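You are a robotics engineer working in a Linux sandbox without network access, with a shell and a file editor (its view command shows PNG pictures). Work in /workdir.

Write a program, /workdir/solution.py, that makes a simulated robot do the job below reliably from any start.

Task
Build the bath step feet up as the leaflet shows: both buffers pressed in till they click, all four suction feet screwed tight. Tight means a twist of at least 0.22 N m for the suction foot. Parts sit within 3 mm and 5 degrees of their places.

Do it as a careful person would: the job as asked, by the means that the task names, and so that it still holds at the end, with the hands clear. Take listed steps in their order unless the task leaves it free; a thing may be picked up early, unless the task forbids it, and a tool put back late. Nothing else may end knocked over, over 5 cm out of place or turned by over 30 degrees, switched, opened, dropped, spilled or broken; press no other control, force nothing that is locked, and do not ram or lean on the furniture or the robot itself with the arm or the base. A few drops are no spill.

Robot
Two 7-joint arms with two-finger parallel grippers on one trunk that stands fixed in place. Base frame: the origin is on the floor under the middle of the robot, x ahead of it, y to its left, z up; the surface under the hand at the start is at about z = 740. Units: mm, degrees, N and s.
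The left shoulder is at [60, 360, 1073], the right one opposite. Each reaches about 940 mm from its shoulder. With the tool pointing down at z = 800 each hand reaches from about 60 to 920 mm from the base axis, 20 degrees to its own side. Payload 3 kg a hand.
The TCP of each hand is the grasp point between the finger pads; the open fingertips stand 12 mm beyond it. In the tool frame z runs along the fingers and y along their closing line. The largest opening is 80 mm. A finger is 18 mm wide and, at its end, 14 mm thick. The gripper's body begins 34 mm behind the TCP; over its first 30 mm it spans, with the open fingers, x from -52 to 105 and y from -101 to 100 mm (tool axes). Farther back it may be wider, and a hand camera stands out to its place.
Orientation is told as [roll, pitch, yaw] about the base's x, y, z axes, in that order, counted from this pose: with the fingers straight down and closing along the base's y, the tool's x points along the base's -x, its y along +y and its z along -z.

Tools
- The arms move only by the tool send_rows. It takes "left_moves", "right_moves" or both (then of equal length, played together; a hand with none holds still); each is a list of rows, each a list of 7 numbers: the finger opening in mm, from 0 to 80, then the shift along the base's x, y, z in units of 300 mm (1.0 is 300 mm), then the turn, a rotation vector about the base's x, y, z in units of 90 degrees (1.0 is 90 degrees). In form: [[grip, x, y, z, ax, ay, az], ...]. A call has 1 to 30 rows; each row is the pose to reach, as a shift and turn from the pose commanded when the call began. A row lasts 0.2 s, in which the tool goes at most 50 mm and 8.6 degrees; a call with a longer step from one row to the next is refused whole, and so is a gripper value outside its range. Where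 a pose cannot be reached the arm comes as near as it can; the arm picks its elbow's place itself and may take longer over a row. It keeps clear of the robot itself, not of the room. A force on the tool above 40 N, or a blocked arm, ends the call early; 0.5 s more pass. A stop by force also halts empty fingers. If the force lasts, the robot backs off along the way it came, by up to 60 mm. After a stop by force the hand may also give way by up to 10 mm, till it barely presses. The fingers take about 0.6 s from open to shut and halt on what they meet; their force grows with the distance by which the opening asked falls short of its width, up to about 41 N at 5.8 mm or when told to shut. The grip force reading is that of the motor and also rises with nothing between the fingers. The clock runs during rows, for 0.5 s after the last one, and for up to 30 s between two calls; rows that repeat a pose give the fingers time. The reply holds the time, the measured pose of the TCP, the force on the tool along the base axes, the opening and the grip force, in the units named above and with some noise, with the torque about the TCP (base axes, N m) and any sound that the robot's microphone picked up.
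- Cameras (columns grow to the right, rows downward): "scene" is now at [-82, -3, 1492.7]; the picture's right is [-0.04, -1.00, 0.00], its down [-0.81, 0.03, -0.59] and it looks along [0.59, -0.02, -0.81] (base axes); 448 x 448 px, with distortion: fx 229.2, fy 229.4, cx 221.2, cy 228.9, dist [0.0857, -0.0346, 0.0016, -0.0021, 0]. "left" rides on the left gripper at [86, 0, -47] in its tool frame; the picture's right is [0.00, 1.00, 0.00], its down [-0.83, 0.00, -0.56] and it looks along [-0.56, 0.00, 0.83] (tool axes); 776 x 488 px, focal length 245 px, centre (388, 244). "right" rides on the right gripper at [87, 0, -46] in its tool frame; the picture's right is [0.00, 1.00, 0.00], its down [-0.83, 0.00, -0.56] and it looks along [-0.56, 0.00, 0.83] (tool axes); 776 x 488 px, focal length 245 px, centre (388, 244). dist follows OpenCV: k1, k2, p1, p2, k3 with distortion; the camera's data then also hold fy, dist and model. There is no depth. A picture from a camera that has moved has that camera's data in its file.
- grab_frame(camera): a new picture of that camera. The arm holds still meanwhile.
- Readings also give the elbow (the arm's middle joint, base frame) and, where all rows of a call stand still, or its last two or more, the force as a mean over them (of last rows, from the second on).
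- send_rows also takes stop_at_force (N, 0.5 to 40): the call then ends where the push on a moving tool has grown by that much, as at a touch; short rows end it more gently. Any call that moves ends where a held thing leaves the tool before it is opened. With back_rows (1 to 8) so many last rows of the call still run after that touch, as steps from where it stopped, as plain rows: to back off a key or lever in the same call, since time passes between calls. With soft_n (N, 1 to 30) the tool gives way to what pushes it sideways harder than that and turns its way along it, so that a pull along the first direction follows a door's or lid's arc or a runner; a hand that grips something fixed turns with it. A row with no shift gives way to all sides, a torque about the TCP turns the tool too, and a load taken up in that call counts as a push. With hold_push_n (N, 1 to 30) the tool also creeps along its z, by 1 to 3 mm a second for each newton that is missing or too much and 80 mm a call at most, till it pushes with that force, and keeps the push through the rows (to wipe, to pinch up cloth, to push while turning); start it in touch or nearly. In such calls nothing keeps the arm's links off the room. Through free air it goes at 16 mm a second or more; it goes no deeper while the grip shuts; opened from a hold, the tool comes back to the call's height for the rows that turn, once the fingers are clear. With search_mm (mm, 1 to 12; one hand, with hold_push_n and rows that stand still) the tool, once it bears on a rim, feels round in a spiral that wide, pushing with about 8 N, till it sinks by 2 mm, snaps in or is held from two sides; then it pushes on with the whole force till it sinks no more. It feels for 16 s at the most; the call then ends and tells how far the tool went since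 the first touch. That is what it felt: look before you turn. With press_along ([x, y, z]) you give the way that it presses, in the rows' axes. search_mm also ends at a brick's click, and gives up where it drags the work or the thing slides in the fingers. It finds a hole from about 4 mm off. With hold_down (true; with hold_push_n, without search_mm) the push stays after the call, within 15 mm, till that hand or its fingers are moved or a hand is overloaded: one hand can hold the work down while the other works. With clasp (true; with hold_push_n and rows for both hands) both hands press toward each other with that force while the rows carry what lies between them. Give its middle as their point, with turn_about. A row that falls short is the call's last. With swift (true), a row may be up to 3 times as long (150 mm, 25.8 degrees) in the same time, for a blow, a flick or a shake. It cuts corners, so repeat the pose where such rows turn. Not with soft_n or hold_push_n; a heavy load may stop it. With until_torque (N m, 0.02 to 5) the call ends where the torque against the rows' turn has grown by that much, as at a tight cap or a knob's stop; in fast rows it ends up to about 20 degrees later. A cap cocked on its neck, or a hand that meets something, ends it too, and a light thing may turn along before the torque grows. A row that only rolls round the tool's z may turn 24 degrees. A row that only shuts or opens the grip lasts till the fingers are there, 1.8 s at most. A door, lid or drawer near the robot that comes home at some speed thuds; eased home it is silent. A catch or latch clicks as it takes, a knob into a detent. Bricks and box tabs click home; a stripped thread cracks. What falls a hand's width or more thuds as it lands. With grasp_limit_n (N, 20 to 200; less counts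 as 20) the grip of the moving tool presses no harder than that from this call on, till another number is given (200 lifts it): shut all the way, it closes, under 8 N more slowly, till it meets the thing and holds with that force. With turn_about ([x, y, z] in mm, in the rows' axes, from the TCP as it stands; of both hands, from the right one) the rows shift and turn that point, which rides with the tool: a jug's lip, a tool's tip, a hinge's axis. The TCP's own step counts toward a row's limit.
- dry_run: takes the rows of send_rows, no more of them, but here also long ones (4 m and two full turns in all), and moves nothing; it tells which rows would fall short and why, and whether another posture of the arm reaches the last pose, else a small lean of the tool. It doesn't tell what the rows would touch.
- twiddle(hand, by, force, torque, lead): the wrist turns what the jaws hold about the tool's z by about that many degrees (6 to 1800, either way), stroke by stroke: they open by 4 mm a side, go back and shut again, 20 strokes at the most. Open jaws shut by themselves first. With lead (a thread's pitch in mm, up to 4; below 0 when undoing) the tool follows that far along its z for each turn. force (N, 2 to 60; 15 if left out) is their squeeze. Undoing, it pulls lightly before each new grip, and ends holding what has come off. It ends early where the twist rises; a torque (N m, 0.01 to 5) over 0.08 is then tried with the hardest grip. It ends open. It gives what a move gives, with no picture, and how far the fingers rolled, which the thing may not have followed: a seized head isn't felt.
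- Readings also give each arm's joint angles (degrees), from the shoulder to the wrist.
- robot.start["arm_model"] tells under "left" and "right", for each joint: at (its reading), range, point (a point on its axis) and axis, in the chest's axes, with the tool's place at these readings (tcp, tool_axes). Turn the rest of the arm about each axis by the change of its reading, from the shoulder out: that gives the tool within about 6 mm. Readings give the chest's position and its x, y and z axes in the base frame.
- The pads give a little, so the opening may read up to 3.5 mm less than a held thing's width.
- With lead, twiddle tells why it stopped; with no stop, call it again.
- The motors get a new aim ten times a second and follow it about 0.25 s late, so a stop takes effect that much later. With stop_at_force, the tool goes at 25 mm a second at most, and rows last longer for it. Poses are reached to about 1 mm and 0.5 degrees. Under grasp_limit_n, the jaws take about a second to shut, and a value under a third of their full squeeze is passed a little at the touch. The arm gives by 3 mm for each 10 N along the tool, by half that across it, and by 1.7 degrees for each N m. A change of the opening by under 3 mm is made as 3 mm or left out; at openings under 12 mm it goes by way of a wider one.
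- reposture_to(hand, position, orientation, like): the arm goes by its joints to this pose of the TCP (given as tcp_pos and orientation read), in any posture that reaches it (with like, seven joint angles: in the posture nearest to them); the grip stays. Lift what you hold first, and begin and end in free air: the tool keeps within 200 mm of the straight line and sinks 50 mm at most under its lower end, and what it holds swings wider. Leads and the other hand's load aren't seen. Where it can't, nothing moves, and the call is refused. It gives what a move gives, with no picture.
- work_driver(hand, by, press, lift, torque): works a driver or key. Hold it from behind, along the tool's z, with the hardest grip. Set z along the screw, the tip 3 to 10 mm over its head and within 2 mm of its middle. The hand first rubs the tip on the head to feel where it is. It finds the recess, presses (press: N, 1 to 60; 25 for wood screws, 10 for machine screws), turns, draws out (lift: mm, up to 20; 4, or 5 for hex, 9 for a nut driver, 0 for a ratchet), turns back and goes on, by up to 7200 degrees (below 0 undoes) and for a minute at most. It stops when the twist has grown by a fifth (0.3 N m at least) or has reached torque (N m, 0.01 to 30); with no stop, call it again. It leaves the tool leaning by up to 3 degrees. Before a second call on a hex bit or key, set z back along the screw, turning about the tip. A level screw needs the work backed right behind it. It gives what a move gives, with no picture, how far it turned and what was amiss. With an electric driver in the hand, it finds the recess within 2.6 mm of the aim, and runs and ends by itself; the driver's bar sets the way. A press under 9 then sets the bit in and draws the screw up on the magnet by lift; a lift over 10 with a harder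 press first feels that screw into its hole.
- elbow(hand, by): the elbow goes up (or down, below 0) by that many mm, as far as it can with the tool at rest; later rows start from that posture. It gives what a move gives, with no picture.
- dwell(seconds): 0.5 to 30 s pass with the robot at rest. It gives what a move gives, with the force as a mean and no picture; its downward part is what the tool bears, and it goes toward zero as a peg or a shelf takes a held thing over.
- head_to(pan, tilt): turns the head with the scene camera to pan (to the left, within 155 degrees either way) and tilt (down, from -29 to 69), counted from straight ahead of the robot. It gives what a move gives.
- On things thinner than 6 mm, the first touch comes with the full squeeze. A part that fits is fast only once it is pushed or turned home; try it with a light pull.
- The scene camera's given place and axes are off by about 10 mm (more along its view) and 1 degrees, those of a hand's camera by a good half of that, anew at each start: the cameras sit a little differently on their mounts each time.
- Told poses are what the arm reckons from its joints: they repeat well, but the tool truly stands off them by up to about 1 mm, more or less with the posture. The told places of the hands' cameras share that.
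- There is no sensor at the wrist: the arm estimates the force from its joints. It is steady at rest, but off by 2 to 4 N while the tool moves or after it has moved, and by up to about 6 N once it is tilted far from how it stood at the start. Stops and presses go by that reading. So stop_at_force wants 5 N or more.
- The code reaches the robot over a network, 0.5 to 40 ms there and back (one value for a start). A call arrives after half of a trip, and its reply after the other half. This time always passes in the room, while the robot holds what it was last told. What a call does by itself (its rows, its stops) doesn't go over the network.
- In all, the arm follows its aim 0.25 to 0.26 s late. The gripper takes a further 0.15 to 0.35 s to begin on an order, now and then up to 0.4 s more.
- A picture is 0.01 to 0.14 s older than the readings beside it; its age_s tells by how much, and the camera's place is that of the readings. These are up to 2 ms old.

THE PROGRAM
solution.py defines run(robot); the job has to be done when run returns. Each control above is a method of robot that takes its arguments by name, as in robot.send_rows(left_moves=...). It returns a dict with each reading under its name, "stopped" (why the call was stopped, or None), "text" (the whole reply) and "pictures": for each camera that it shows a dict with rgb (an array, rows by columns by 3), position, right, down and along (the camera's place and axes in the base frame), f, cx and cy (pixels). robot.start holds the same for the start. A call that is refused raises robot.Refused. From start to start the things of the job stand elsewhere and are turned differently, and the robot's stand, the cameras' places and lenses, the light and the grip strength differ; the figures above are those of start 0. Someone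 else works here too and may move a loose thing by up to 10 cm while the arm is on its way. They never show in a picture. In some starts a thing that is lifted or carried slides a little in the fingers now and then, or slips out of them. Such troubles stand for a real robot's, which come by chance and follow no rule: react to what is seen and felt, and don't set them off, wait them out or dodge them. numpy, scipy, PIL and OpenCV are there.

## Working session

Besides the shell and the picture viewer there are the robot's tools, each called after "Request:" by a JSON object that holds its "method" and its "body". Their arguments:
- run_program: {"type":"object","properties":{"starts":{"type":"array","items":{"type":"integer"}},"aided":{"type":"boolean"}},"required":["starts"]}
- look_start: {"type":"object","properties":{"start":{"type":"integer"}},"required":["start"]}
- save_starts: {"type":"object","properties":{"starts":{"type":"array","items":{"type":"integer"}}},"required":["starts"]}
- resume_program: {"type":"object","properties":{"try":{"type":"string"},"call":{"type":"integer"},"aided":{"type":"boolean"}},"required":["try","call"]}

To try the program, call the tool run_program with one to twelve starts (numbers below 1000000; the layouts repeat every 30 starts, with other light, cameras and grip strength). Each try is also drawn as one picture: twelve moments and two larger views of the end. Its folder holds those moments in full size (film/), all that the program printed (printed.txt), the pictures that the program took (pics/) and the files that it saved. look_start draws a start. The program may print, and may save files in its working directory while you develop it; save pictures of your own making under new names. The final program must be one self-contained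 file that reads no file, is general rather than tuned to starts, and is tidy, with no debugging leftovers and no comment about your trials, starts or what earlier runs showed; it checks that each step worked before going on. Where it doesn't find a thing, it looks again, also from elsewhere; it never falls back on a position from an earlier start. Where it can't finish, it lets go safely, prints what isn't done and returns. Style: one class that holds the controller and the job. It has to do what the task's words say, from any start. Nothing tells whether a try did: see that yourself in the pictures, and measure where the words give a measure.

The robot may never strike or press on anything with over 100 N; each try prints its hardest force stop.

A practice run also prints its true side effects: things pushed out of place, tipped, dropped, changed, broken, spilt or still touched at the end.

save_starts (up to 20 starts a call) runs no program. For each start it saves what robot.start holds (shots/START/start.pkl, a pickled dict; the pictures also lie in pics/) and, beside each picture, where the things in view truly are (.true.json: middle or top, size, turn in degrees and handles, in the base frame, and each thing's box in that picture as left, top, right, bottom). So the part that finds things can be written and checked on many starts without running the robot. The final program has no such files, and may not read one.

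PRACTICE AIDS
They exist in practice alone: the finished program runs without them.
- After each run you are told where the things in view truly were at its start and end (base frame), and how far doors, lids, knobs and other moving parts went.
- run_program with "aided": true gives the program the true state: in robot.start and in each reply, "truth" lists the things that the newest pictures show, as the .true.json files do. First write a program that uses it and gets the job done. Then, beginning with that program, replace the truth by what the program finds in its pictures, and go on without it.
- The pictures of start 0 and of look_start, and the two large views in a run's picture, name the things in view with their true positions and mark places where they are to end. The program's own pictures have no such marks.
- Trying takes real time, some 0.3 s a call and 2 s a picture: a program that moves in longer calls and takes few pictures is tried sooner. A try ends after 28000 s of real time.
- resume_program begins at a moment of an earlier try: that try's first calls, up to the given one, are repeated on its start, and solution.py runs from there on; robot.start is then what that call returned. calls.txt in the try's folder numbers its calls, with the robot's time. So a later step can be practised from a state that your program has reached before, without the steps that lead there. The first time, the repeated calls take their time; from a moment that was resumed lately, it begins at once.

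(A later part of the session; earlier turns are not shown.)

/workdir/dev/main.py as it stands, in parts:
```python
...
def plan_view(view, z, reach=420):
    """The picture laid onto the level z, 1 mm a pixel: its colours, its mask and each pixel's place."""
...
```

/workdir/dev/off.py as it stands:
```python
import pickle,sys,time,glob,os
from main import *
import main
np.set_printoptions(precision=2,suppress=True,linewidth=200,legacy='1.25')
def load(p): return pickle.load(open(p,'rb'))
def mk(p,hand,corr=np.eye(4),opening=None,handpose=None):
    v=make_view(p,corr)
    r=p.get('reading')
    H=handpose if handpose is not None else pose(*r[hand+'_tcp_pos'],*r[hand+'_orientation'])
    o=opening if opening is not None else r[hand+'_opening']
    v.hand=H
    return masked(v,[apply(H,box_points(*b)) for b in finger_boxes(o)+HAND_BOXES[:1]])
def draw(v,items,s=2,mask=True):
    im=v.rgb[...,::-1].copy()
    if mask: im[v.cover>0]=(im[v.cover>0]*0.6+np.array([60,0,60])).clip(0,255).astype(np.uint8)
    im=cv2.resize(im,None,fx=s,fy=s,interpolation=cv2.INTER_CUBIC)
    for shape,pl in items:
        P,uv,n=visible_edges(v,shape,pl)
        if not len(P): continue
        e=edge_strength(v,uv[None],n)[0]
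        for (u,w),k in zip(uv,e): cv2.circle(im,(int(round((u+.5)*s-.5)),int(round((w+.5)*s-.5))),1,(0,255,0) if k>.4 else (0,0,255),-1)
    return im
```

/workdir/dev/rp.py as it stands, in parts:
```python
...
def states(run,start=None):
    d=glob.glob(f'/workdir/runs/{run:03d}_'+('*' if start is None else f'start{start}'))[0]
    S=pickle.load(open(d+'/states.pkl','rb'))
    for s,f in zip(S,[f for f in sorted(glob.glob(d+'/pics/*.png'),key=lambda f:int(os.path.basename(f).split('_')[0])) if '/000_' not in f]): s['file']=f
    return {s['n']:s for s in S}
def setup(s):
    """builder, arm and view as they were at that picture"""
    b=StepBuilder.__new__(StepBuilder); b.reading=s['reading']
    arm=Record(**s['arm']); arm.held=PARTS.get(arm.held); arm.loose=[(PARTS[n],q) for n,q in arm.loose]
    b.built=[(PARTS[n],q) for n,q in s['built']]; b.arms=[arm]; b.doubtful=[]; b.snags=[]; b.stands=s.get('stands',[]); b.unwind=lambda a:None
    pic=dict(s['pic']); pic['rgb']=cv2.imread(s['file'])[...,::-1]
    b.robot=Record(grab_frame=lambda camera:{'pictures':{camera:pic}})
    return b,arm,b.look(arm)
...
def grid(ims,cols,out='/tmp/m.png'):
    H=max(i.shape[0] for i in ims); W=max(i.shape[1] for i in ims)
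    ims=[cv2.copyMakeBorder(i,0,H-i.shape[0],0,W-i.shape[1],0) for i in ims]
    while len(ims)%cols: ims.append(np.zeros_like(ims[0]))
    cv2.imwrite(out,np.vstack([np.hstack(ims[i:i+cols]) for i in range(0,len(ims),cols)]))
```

Request:
{"method": "run_program", "body": {"starts": [60,61,62,63,64,65,66,67,68,69], "aided": true}}

```text
start 60: the program ran to its end; ended at 144 s after 100 calls; force stops 0; side effects: none; picture: runs/023_start60/film.png
truly, at the start (base frame, mm): leg tube middle [480.0, 160.0, 777.0], turned -90.0 degrees; spacer middle [630.0, 160.0, 764.0], turned -90.0 degrees; leg tube middle [480.0, 225.0, 777.0], turned -90.0 degrees; spacer middle [630.0, 225.0, 764.0], turned -90.0 degrees; leg tube middle [550.0, 160.0, 777.0], turned -90.0 degrees; spacer middle [700.0, 160.0, 764.0], turned -90.0 degrees; leg tube middle [550.0, 225.0, 777.0], turned -90.0 degrees; spacer middle [700.0, 225.0, 764.0], turned -90.0 degrees; long brace middle [595.0, 353.0, 766.0], turned 0.0 degrees; cross brace middle [650.0, -377.0, 766.0], turned 0.0 degrees; long brace middle [595.0, 287.0, 766.0], turned 0.0 degrees; cross brace middle [650.0, -443.0, 766.0], turned 0.0 degrees; suction foot middle [480.0, -250.0, 769.0], turned -90.0 degrees; suction foot middle [480.0, -335.0, 769.0], turned -90.0 degrees; suction foot middle [570.0, -250.0, 769.0], turned -90.0 degrees; suction foot middle [480.0, -420.0, 769.0], turned -90.0 degrees
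truly, at the end (base frame, mm): leg tube middle [485.0, 30.0, 782.0], turned -108.0 degrees; spacer middle [630.0, 160.0, 764.0], turned -90.0 degrees; leg tube middle [512.0, 139.0, 777.0], turned -90.0 degrees; spacer middle [630.0, 225.0, 764.0], turned -90.0 degrees; leg tube middle [572.0, 77.0, 771.0], turned -106.0 degrees; spacer middle [700.0, 160.0, 764.0], turned -90.0 degrees; leg tube middle [539.0, 58.0, 774.0], turned 100.0 degrees; spacer middle [700.0, 225.0, 764.0], turned -90.0 degrees; long brace middle [598.0, 352.0, 766.0], turned 0.0 degrees; cross brace middle [650.0, -377.0, 766.0], turned 0.0 degrees; long brace middle [595.0, 287.0, 766.0], turned 0.0 degrees; cross brace middle [650.0, -443.0, 766.0], turned 0.0 degrees; suction foot middle [480.0, -250.0, 769.0], turned -90.0 degrees; suction foot middle [480.0, -335.0, 769.0], turned -90.0 degrees; suction foot middle [570.0, -250.0, 769.0], turned -90.0 degrees; suction foot middle [480.0, -420.0, 769.0], turned -90.0 degrees
leg7:leg(485,30,782)/0 | leg6:leg(512,139,777)/0 | leg6:leg(540,59,774)/97 | leg6:leg(572,77,771)/90 | lon4: | lon2:
BUILT 0 clock 144.5

start 61: the program ran to its end; ended at 140 s after 99 calls; force stops 0; side effects: none; picture: runs/023_start61/film.png
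truly, at the start (base frame, mm): leg tube middle [480.0, 160.0, 777.0], turned -90.0 degrees; spacer middle [630.0, 160.0, 764.0], turned -90.0 degrees; leg tube middle [480.0, 225.0, 777.0], turned -90.0 degrees; spacer middle [630.0, 225.0, 764.0], turned -90.0 degrees; leg tube middle [550.0, 160.0, 777.0], turned -90.0 degrees; spacer middle [700.0, 160.0, 764.0], turned -90.0 degrees; leg tube middle [550.0, 225.0, 777.0], turned -90.0 degrees; spacer middle [700.0, 225.0, 764.0], turned -90.0 degrees; long brace middle [595.0, 353.0, 766.0], turned 0.0 degrees; cross brace middle [650.0, -377.0, 766.0], turned 0.0 degrees; long brace middle [595.0, 287.0, 766.0], turned 0.0 degrees; cross brace middle [650.0, -443.0, 766.0], turned 0.0 degrees; suction foot middle [480.0, -250.0, 769.0], turned -90.0 degrees; suction foot middle [480.0, -335.0, 769.0], turned -90.0 degrees; suction foot middle [570.0, -250.0, 769.0], turned -90.0 degrees; suction foot middle [480.0, -420.0, 769.0], turned -90.0 degrees
truly, at the end (base frame, mm): leg tube middle [480.0, 160.0, 777.0], turned -90.0 degrees; spacer middle [630.0, 160.0, 764.0], turned -90.0 degrees; spacer middle [632.0, 224.0, 764.0], turned -89.0 degrees; leg tube middle [602.0, 66.0, 777.0], turned 0.0 degrees; spacer middle [700.0, 160.0, 764.0], turned -90.0 degrees; leg tube middle [526.0, 174.0, 777.0], turned -106.0 degrees; spacer middle [700.0, 225.0, 764.0], turned -90.0 degrees; long brace middle [605.0, 216.0, 778.0], turned 66.0 degrees; cross brace middle [650.0, -377.0, 766.0], turned 0.0 degrees; long brace middle [594.0, 302.0, 766.0], turned 1.0 degrees; cross brace middle [650.0, -443.0, 766.0], turned 0.0 degrees; suction foot middle [480.0, -250.0, 769.0], turned -90.0 degrees; suction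 foot middle [480.0, -335.0, 769.0], turned -90.0 degrees; suction foot middle [570.0, -250.0, 769.0], turned -90.0 degrees; suction foot middle [480.0, -420.0, 769.0], turned -90.0 degrees; stacking buffer middle [670.0, -250.0, 764.0], turned -90.0 degrees
leg7:leg(772,-226,14)/90 | leg5:leg(547,228,777)/0 | leg5:leg(526,174,777)/0 | leg5:leg(602,103,797)/0 | lon8:lon(599,226,774)/159 | lon4:leg(602,66,777)/90 lon(605,216,778)/166 lon(594,302,766)/0
BUILT 0 clock 140.4

start 62: the program ran to its end; ended at 134 s after 87 calls; force stops 0; side effects: none; picture: runs/023_start62/film.png
truly, at the start (base frame, mm): leg tube middle [480.0, 160.0, 777.0], turned -90.0 degrees; spacer middle [630.0, 160.0, 764.0], turned -90.0 degrees; leg tube middle [480.0, 225.0, 777.0], turned -90.0 degrees; spacer middle [630.0, 225.0, 764.0], turned -90.0 degrees; leg tube middle [550.0, 160.0, 777.0], turned -90.0 degrees; spacer middle [700.0, 160.0, 764.0], turned -90.0 degrees; leg tube middle [550.0, 225.0, 777.0], turned -90.0 degrees; spacer middle [700.0, 225.0, 764.0], turned -90.0 degrees; long brace middle [595.0, 353.0, 766.0], turned 0.0 degrees; cross brace middle [650.0, -377.0, 766.0], turned 0.0 degrees; long brace middle [595.0, 287.0, 766.0], turned 0.0 degrees; cross brace middle [650.0, -443.0, 766.0], turned 0.0 degrees; suction foot middle [480.0, -250.0, 769.0], turned -90.0 degrees; suction foot middle [480.0, -335.0, 769.0], turned -90.0 degrees; suction foot middle [570.0, -250.0, 769.0], turned -90.0 degrees; suction foot middle [480.0, -420.0, 769.0], turned -90.0 degrees
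truly, at the end (base frame, mm): leg tube middle [453.0, 192.0, 766.0], turned -135.0 degrees; spacer middle [630.0, 160.0, 764.0], turned -90.0 degrees; leg tube middle [573.0, 49.0, 14.0], turned -58.0 degrees; spacer middle [634.0, 221.0, 764.0], turned -88.0 degrees; leg tube middle [538.0, 121.0, 777.0], turned -116.0 degrees; spacer middle [700.0, 160.0, 764.0], turned -90.0 degrees; leg tube middle [581.0, 69.0, 782.0], turned -107.0 degrees; spacer middle [703.0, 222.0, 764.0], turned -96.0 degrees; long brace middle [617.0, 208.0, 779.0], turned 25.0 degrees; cross brace middle [650.0, -377.0, 766.0], turned 0.0 degrees; long brace middle [595.0, 288.0, 766.0], turned 0.0 degrees; cross brace middle [650.0, -443.0, 766.0], turned 0.0 degrees; suction foot middle [480.0, -250.0, 769.0], turned -90.0 degrees; suction foot middle [480.0, -335.0, 769.0], turned -90.0 degrees; suction foot middle [570.0, -250.0, 769.0], turned -90.0 degrees; suction foot middle [480.0, -420.0, 769.0], turned -90.0 degrees
leg9:leg(573,49,14)/90 | leg7:leg(581,69,782)/0 | leg5:leg(538,122,777)/56 | lon8:leg(453,192,766)/90 spa(634,221,764)/0 spa(703,222,764)/0 lon(617,208,779)/10 | lon4:
BUILT 0 clock 134.2

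start 63: the program ran to its end; ended at 138 s after 95 calls; force stops 0; side effects: none; picture: runs/023_start63/film.png
truly, at the start (base frame, mm): leg tube middle [480.0, 160.0, 777.0], turned -90.0 degrees; spacer middle [630.0, 160.0, 764.0], turned -90.0 degrees; leg tube middle [480.0, 225.0, 777.0], turned -90.0 degrees; spacer middle [630.0, 225.0, 764.0], turned -90.0 degrees; leg tube middle [550.0, 160.0, 777.0], turned -90.0 degrees; spacer middle [700.0, 160.0, 764.0], turned -90.0 degrees; leg tube middle [550.0, 225.0, 777.0], turned -90.0 degrees; spacer middle [700.0, 225.0, 764.0], turned -90.0 degrees; long brace middle [595.0, 353.0, 766.0], turned 0.0 degrees; cross brace middle [650.0, -377.0, 766.0], turned 0.0 degrees; long brace middle [595.0, 287.0, 766.0], turned 0.0 degrees; cross brace middle [650.0, -443.0, 766.0], turned 0.0 degrees; suction foot middle [480.0, -250.0, 769.0], turned -90.0 degrees; suction foot middle [480.0, -335.0, 769.0], turned -90.0 degrees; suction foot middle [570.0, -250.0, 769.0], turned -90.0 degrees; suction foot middle [480.0, -420.0, 769.0], turned -90.0 degrees
truly, at the end (base frame, mm): leg tube middle [488.0, 92.0, 796.0], turned -65.0 degrees; spacer middle [630.0, 161.0, 764.0], turned -90.0 degrees; leg tube middle [534.0, 74.0, 782.0], turned -112.0 degrees; spacer middle [630.0, 225.0, 764.0], turned -90.0 degrees; leg tube middle [534.0, 196.0, 766.0], turned -156.0 degrees; spacer middle [712.0, 142.0, 764.0], turned -112.0 degrees; leg tube middle [491.0, 247.0, 777.0], turned -88.0 degrees; spacer middle [700.0, 225.0, 764.0], turned -90.0 degrees; long brace middle [636.0, 181.0, 780.0], turned 35.0 degrees; cross brace middle [650.0, -377.0, 766.0], turned 0.0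 degrees; long brace middle [602.0, 127.0, 803.0], turned 23.0 degrees; cross brace middle [650.0, -443.0, 766.0], turned 0.0 degrees; suction foot middle [480.0, -250.0, 769.0], turned -90.0 degrees; suction foot middle [480.0, -335.0, 769.0], turned -90.0 degrees; suction foot middle [570.0, -250.0, 769.0], turned -90.0 degrees; suction foot middle [480.0, -420.0, 769.0], turned -90.0 degrees
leg4: | leg7:leg(536,77,782)/0 | leg6:leg(488,92,796)/11 | the leg tube is no longer where it was | lon8:lon(626,201,780)/177 | lon8:leg(534,196,766)/90 spa(712,142,764)/0 lon(636,181,780)/180 lon(602,127,803)/82
BUILT 0 clock 137.9

start 64: the program ran to its end; ended at 147 s after 100 calls; force stops 0; side effects: none; picture: runs/023_start64/film.png
truly, at the start (base frame, mm): leg tube middle [480.0, 160.0, 777.0], turned -90.0 degrees; spacer middle [630.0, 160.0, 764.0], turned -90.0 degrees; leg tube middle [480.0, 225.0, 777.0], turned -90.0 degrees; spacer middle [630.0, 225.0, 764.0], turned -90.0 degrees; leg tube middle [550.0, 160.0, 777.0], turned -90.0 degrees; spacer middle [700.0, 160.0, 764.0], turned -90.0 degrees; leg tube middle [550.0, 225.0, 777.0], turned -90.0 degrees; spacer middle [700.0, 225.0, 764.0], turned -90.0 degrees; long brace middle [595.0, 353.0, 766.0], turned 0.0 degrees; cross brace middle [650.0, -377.0, 766.0], turned 0.0 degrees; long brace middle [595.0, 287.0, 766.0], turned 0.0 degrees; cross brace middle [650.0, -443.0, 766.0], turned 0.0 degrees; suction foot middle [480.0, -250.0, 769.0], turned -90.0 degrees; suction foot middle [480.0, -335.0, 769.0], turned -90.0 degrees; suction foot middle [570.0, -250.0, 769.0], turned -90.0 degrees; suction foot middle [480.0, -420.0, 769.0], turned -90.0 degrees
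truly, at the end (base frame, mm): leg tube middle [484.0, 151.0, 766.0], turned -180.0 degrees; spacer middle [630.0, 160.0, 764.0], turned -90.0 degrees; leg tube middle [565.0, 49.0, 771.0], turned -180.0 degrees; spacer middle [630.0, 225.0, 764.0], turned -90.0 degrees; leg tube middle [550.0, 159.0, 777.0], turned -90.0 degrees; spacer middle [700.0, 160.0, 764.0], turned -90.0 degrees; leg tube middle [517.0, 135.0, 777.0], turned -116.0 degrees; spacer middle [700.0, 225.0, 764.0], turned -90.0 degrees; long brace middle [596.0, 350.0, 766.0], turned 0.0 degrees; cross brace middle [650.0, -377.0, 766.0], turned 0.0 degrees; long brace middle [595.0, 287.0, 766.0], turned 0.0 degrees; cross brace middle [650.0, -443.0, 766.0], turned 0.0 degrees; suction foot middle [480.0, -250.0, 769.0], turned -90.0 degrees; suction foot middle [480.0, -335.0, 769.0], turned -90.0 degrees; suction foot middle [570.0, -250.0, 769.0], turned -90.0 degrees; suction foot middle [480.0, -420.0, 769.0], turned -90.0 degrees
leg5:leg(484,151,766)/90 | leg7:leg(565,49,771)/90 | leg7:leg(517,135,777)/0 | leg4: | lon3: | lon3:
BUILT 0 clock 147.2

start 65: the program ran to its end; ended at 142 s after 100 calls; force stops 0; side effects: none; picture: runs/023_start65/film.png
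truly, at the start (base frame, mm): leg tube middle [480.0, 160.0, 777.0], turned -90.0 degrees; spacer middle [630.0, 160.0, 764.0], turned -90.0 degrees; leg tube middle [480.0, 225.0, 777.0], turned -90.0 degrees; spacer middle [630.0, 225.0, 764.0], turned -90.0 degrees; leg tube middle [550.0, 160.0, 777.0], turned -90.0 degrees; spacer middle [700.0, 160.0, 764.0], turned -90.0 degrees; leg tube middle [550.0, 225.0, 777.0], turned -90.0 degrees; spacer middle [700.0, 225.0, 764.0], turned -90.0 degrees; long brace middle [595.0, 353.0, 766.0], turned 0.0 degrees; cross brace middle [650.0, -377.0, 766.0], turned 0.0 degrees; long brace middle [595.0, 287.0, 766.0], turned 0.0 degrees; cross brace middle [650.0, -443.0, 766.0], turned 0.0 degrees; suction foot middle [480.0, -250.0, 769.0], turned -90.0 degrees; suction foot middle [480.0, -335.0, 769.0], turned -90.0 degrees; suction foot middle [570.0, -250.0, 769.0], turned -90.0 degrees; suction foot middle [480.0, -420.0, 769.0], turned -90.0 degrees
truly, at the end (base frame, mm): leg tube middle [505.0, 26.0, 775.0], turned 71.0 degrees; spacer middle [630.0, 160.0, 764.0], turned -90.0 degrees; leg tube middle [534.0, 137.0, 766.0], turned -110.0 degrees; spacer middle [632.0, 221.0, 764.0], turned -90.0 degrees; leg tube middle [550.0, 161.0, 777.0], turned -90.0 degrees; spacer middle [700.0, 160.0, 764.0], turned -90.0 degrees; leg tube middle [580.0, 34.0, 774.0], turned 112.0 degrees; spacer middle [700.0, 225.0, 764.0], turned -90.0 degrees; long brace middle [563.0, 216.0, 766.0], turned 30.0 degrees; cross brace middle [650.0, -377.0, 766.0], turned 0.0 degrees; long brace middle [595.0, 287.0, 766.0], turned 0.0 degrees; cross brace middle [650.0, -443.0, 766.0], turned 0.0 degrees; suction foot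 middle [480.0, -250.0, 769.0], turned -90.0 degrees; suction foot middle [480.0, -335.0, 769.0], turned -90.0 degrees; suction foot middle [570.0, -250.0, 769.0], turned -90.0 degrees; suction foot middle [480.0, -420.0, 769.0], turned -90.0 degrees
leg5:leg(534,137,766)/90 | leg5:leg(505,26,775)/99 | leg4: | leg9:leg(580,34,774)/98 | lon2: | lon8:spa(632,221,764)/0 lon(563,216,766)/8
BUILT 0 clock 141.7

start 66: the program ran to its end; ended at 129 s after 87 calls; force stops 0; side effects: none; picture: runs/023_start66/film.png
truly, at the start (base frame, mm): leg tube middle [480.0, 160.0, 777.0], turned -90.0 degrees; spacer middle [630.0, 160.0, 764.0], turned -90.0 degrees; leg tube middle [480.0, 225.0, 777.0], turned -90.0 degrees; spacer middle [630.0, 225.0, 764.0], turned -90.0 degrees; leg tube middle [550.0, 160.0, 777.0], turned -90.0 degrees; spacer middle [700.0, 160.0, 764.0], turned -90.0 degrees; leg tube middle [550.0, 225.0, 777.0], turned -90.0 degrees; spacer middle [700.0, 225.0, 764.0], turned -90.0 degrees; long brace middle [595.0, 353.0, 766.0], turned 0.0 degrees; cross brace middle [650.0, -377.0, 766.0], turned 0.0 degrees; long brace middle [595.0, 287.0, 766.0], turned 0.0 degrees; cross brace middle [650.0, -443.0, 766.0], turned 0.0 degrees; suction foot middle [480.0, -250.0, 769.0], turned -90.0 degrees; suction foot middle [480.0, -335.0, 769.0], turned -90.0 degrees; suction foot middle [570.0, -250.0, 769.0], turned -90.0 degrees; suction foot middle [480.0, -420.0, 769.0], turned -90.0 degrees
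truly, at the end (base frame, mm): leg tube middle [479.0, 162.0, 777.0], turned -93.0 degrees; spacer middle [630.0, 160.0, 764.0], turned -90.0 degrees; leg tube middle [531.0, 140.0, 766.0], turned -126.0 degrees; spacer middle [630.0, 225.0, 764.0], turned -90.0 degrees; leg tube middle [474.0, 119.0, 778.0], turned 65.0 degrees; spacer middle [700.0, 160.0, 764.0], turned -90.0 degrees; leg tube middle [571.0, 123.0, 777.0], turned -102.0 degrees; spacer middle [700.0, 225.0, 764.0], turned -90.0 degrees; long brace middle [593.0, 349.0, 766.0], turned 1.0 degrees; cross brace middle [650.0, -377.0, 766.0], turned 0.0 degrees; long brace middle [595.0, 287.0, 766.0], turned 0.0 degrees; cross brace middle [650.0, -443.0, 766.0], turned 0.0 degrees; suction foot middle [480.0, -250.0, 769.0], turned -90.0 degrees; suction foot middle [480.0, -335.0, 769.0], turned -90.0 degrees; suction foot middle [570.0, -250.0, 769.0], turned -90.0 degrees; suction foot middle [480.0, -420.0, 769.0], turned -90.0 degrees
leg6:leg(531,140,766)/90 | leg6:leg(571,123,777)/0 | leg6:leg(474,119,778)/51 | lon2: | lon6:
BUILT 0 clock 128.6

start 67: the program ran to its end; ended at 141 s after 96 calls; force stops 0; side effects: none; picture: runs/023_start67/film.png
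truly, at the start (base frame, mm): leg tube middle [480.0, 160.0, 777.0], turned -90.0 degrees; spacer middle [630.0, 160.0, 764.0], turned -90.0 degrees; leg tube middle [480.0, 225.0, 777.0], turned -90.0 degrees; spacer middle [630.0, 225.0, 764.0], turned -90.0 degrees; leg tube middle [550.0, 160.0, 777.0], turned -90.0 degrees; spacer middle [700.0, 160.0, 764.0], turned -90.0 degrees; leg tube middle [550.0, 225.0, 777.0], turned -90.0 degrees; spacer middle [700.0, 225.0, 764.0], turned -90.0 degrees; long brace middle [595.0, 353.0, 766.0], turned 0.0 degrees; cross brace middle [650.0, -377.0, 766.0], turned 0.0 degrees; long brace middle [595.0, 287.0, 766.0], turned 0.0 degrees; cross brace middle [650.0, -443.0, 766.0], turned 0.0 degrees; suction foot middle [480.0, -250.0, 769.0], turned -90.0 degrees; suction foot middle [480.0, -335.0, 769.0], turned -90.0 degrees; suction foot middle [570.0, -250.0, 769.0], turned -90.0 degrees; suction foot middle [480.0, -420.0, 769.0], turned -90.0 degrees
truly, at the end (base frame, mm): leg tube middle [482.0, 137.0, 777.0], turned -102.0 degrees; spacer middle [630.0, 160.0, 764.0], turned -90.0 degrees; leg tube middle [516.0, 181.0, 777.0], turned -92.0 degrees; spacer middle [630.0, 225.0, 764.0], turned -90.0 degrees; leg tube middle [590.0, 152.0, 766.0], turned 174.0 degrees; spacer middle [700.0, 160.0, 764.0], turned -90.0 degrees; leg tube middle [547.0, 27.0, 771.0], turned -82.0 degrees; spacer middle [700.0, 225.0, 764.0], turned -90.0 degrees; long brace middle [596.0, 353.0, 766.0], turned 0.0 degrees; cross brace middle [650.0, -377.0, 766.0], turned 0.0 degrees; long brace middle [595.0, 287.0, 766.0], turned 0.0 degrees; cross brace middle [650.0, -443.0, 766.0], turned 0.0 degrees; suction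 foot middle [480.0, -250.0, 769.0], turned -90.0 degrees; suction foot middle [480.0, -335.0, 769.0], turned -90.0 degrees; suction foot middle [570.0, -250.0, 769.0], turned -90.0 degrees; suction foot middle [480.0, -420.0, 769.0], turned -90.0 degrees
the leg tube is no longer where it was | leg9:leg(547,27,771)/90 | leg4:leg(482,137,777)/0 | leg5:leg(590,152,766)/90 | lon2: | lon3:
BUILT 0 clock 141.1

start 68: the program ran to its end; ended at 142 s after 97 calls; force stops 0; side effects: none; picture: runs/023_start68/film.png
truly, at the start (base frame, mm): leg tube middle [480.0, 160.0, 777.0], turned -90.0 degrees; spacer middle [630.0, 160.0, 764.0], turned -90.0 degrees; leg tube middle [480.0, 225.0, 777.0], turned -90.0 degrees; spacer middle [630.0, 225.0, 764.0], turned -90.0 degrees; leg tube middle [550.0, 160.0, 777.0], turned -90.0 degrees; spacer middle [700.0, 160.0, 764.0], turned -90.0 degrees; leg tube middle [550.0, 225.0, 777.0], turned -90.0 degrees; spacer middle [700.0, 225.0, 764.0], turned -90.0 degrees; long brace middle [595.0, 353.0, 766.0], turned 0.0 degrees; cross brace middle [650.0, -377.0, 766.0], turned 0.0 degrees; long brace middle [595.0, 287.0, 766.0], turned 0.0 degrees; cross brace middle [650.0, -443.0, 766.0], turned 0.0 degrees; suction foot middle [480.0, -250.0, 769.0], turned -90.0 degrees; suction foot middle [480.0, -335.0, 769.0], turned -90.0 degrees; suction foot middle [570.0, -250.0, 769.0], turned -90.0 degrees; suction foot middle [480.0, -420.0, 769.0], turned -90.0 degrees
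truly, at the end (base frame, mm): leg tube middle [559.0, 59.0, 771.0], turned 179.0 degrees; spacer middle [630.0, 160.0, 764.0], turned -90.0 degrees; leg tube middle [496.0, 156.0, 766.0], turned 178.0 degrees; spacer middle [630.0, 225.0, 764.0], turned -90.0 degrees; leg tube middle [565.0, 125.0, 777.0], turned -92.0 degrees; spacer middle [700.0, 161.0, 764.0], turned -91.0 degrees; leg tube middle [588.0, 162.0, 766.0], turned -20.0 degrees; spacer middle [700.0, 225.0, 764.0], turned -90.0 degrees; long brace middle [652.0, 169.0, 777.0], turned -50.0 degrees; cross brace middle [650.0, -377.0, 766.0], turned 0.0 degrees; long brace middle [595.0, 287.0, 766.0], turned 0.0 degrees; cross brace middle [650.0, -443.0, 766.0], turned 0.0 degrees; suction foot middle [480.0, -250.0, 769.0], turned -90.0 degrees; suction foot middle [480.0, -335.0, 769.0], turned -90.0 degrees; suction foot middle [570.0, -250.0, 769.0], turned -90.0 degrees; suction foot middle [480.0, -420.0, 769.0], turned -90.0 degrees
leg4:leg(554,218,777)/0 | leg6:leg(521,156,766)/90 | leg7:leg(514,156,766)/90 leg(565,125,777)/180 | leg7:leg(559,59,771)/90 | lon8:leg(496,156,766)/90 leg(588,162,766)/90 lon(652,172,777)/164 | something is in the way of the fingers at the long brace
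BUILT 0 clock 142.3

start 69: the program ran to its end; ended at 132 s after 87 calls; force stops 0; side effects: none; picture: runs/023_start69/film.png
truly, at the start (base frame, mm): leg tube middle [480.0, 160.0, 777.0], turned -90.0 degrees; spacer middle [630.0, 160.0, 764.0], turned -90.0 degrees; leg tube middle [480.0, 225.0, 777.0], turned -90.0 degrees; spacer middle [630.0, 225.0, 764.0], turned -90.0 degrees; leg tube middle [550.0, 160.0, 777.0], turned -90.0 degrees; spacer middle [700.0, 160.0, 764.0], turned -90.0 degrees; leg tube middle [550.0, 225.0, 777.0], turned -90.0 degrees; spacer middle [700.0, 225.0, 764.0], turned -90.0 degrees; long brace middle [595.0, 353.0, 766.0], turned 0.0 degrees; cross brace middle [650.0, -377.0, 766.0], turned 0.0 degrees; long brace middle [595.0, 287.0, 766.0], turned 0.0 degrees; cross brace middle [650.0, -443.0, 766.0], turned 0.0 degrees; suction foot middle [480.0, -250.0, 769.0], turned -90.0 degrees; suction foot middle [480.0, -335.0, 769.0], turned -90.0 degrees; suction foot middle [570.0, -250.0, 769.0], turned -90.0 degrees; suction foot middle [480.0, -420.0, 769.0], turned -90.0 degrees
truly, at the end (base frame, mm): leg tube middle [597.0, 149.0, 766.0], turned -21.0 degrees; spacer middle [631.0, 160.0, 764.0], turned -91.0 degrees; leg tube middle [486.0, 129.0, 777.0], turned -69.0 degrees; spacer middle [630.0, 225.0, 764.0], turned -90.0 degrees; leg tube middle [496.0, 196.0, 766.0], turned -40.0 degrees; spacer middle [700.0, 160.0, 764.0], turned -90.0 degrees; leg tube middle [580.0, 70.0, 782.0], turned -108.0 degrees; spacer middle [700.0, 225.0, 764.0], turned -90.0 degrees; long brace middle [607.0, 257.0, 779.0], turned 23.0 degrees; cross brace middle [650.0, -377.0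, 766.0], turned 0.0 degrees; long brace middle [595.0, 287.0, 766.0], turned 0.0 degrees; cross brace middle [650.0, -443.0, 766.0], turned 0.0 degrees; suction foot middle [480.0, -250.0, 769.0], turned -90.0 degrees; suction foot middle [480.0, -335.0, 769.0], turned -90.0 degrees; suction foot middle [570.0, -250.0, 769.0], turned -90.0 degrees; suction foot middle [480.0, -420.0, 769.0], turned -90.0 degrees
leg6:leg(486,129,777)/0 | leg7:leg(580,70,782)/0 | leg6:leg(549,152,766)/90 | leg9:leg(597,149,766)/90 leg(495,198,766)/90 | lon6:lon(607,257,779)/6
BUILT 0 clock 131.7
```

```bash
cd /workdir/dev; grep -h -A3 "^unwind" ../runs/023_start6[0-3]/log.txt | cut -c1-250 | grep unwind; cat > t31.py <<'EOF'
from rp import *
def odd(t):
    x,y,z=t['centre']
    if z<700: return False
    if t['name']=='leg tube': return not (t['tilt']%180<3 and abs(z-777)<2)
    return t['name']=='long brace' and (z>768 or 3<t['tilt']<177)
def finals():
    for st in range(60,70):
        L=[s for s in states(23,st).values() if s['who'].startswith('survey')]
        yield st,L[-5:-1]
if __name__=='__main__':
  ims=[]
  for st,L in finals():
    for s in L[:2]:
        b,arm,v=setup(s); rgb,free,places=plan_view(v,arm.tread[2,3]+20)
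        i,j=(np.array([420,-60])-places[0,0,:2]).astype(int); 
        if st in (60,61,62,63,65,66): ims.append(rgb[i:i+330,j:j+400][::-1,::-1,::-1].copy())
  grid(ims,4)
EOF
python t31.py
```

```text
unwind [5.2, 0.5, -1.2, 128.6, 0.0, 51.0, 4.0] [26.5, 11.5, -4.1, 116.7, 1.4, 52.0, 21.7] 2.1999999999999886 [-0.29 -0.18  0.27 -0.2   0.3   0.  ] clock: 143.0
unwind [8.0, 0.1, 4.5, 122.9, 0.0, 57.0, 12.5] [18.9, 11.5, 3.8, 116.7, -0.7, 51.9, 22.9] 2.5 [-0.16 -0.13 -0.43 -0.2   0.1  -0.1 ] clock: 138.9
unwind [8.2, 2.4, 4.6, 121.6, -0.3, 56.0, 13.0] [19.2, 11.7, 3.5, 116.4, -1.0, 51.9, 23.1] 2.700000000000017 [-0.21 -0.   -0.52  0.1   0.   -0.1 ] clock: 132.8
unwind [10.9, 5.5, 5.0, 123.6, -0.6, 50.9, 16.3] [19.6, 11.6, 3.0, 116.5, -0.4, 51.8, 22.8] 2.3000000000000114 [-0.08  0.23 -0.34 -0.3   0.    0.  ] clock: 136.5
```

```bash
cd /workdir; ls; ls dev; wc -l dev/main.py; cat dev/build.sh
```

```text
dev
pics
runs
shots
solution.py
start0
base.py
build.sh
cal_l.npy
cal_r.npy
e1.py
ed1.py
ed2.py
ed3.py
ed4.py
exp_common.py
fit.py
geo.py
hooks.py
lg.sh
m1.py
m2.py
m3.py
main.py
main_018.py
main_019.py
main_020.py
main_022.py
main_a.py
mont.py
off.py
rp.py
slides.py
t1.py
t10.py
t11.py
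t12.py
t13.py
t14.py
t15.py
t16.py
t17.py
t18.py
t19.py
t2.py
t20.py
t21.py
t22.py
t23.py
t24.py
t25.py
t26.py
t27.py
t28.py
t29.py
t3.py
t30.py
t31.py
t4.py
t5.py
t6.py
t7.py
t8.py
t9.py
up.py
vote.py
which.py
x1.py
x2.py
x3.py
x4.py
1141 dev/main.py
cd /workdir/dev; cat main.py hooks.py "$@" > ../solution.py; python -c "import ast;ast.parse(open('/workdir/solution.py').read())"
```

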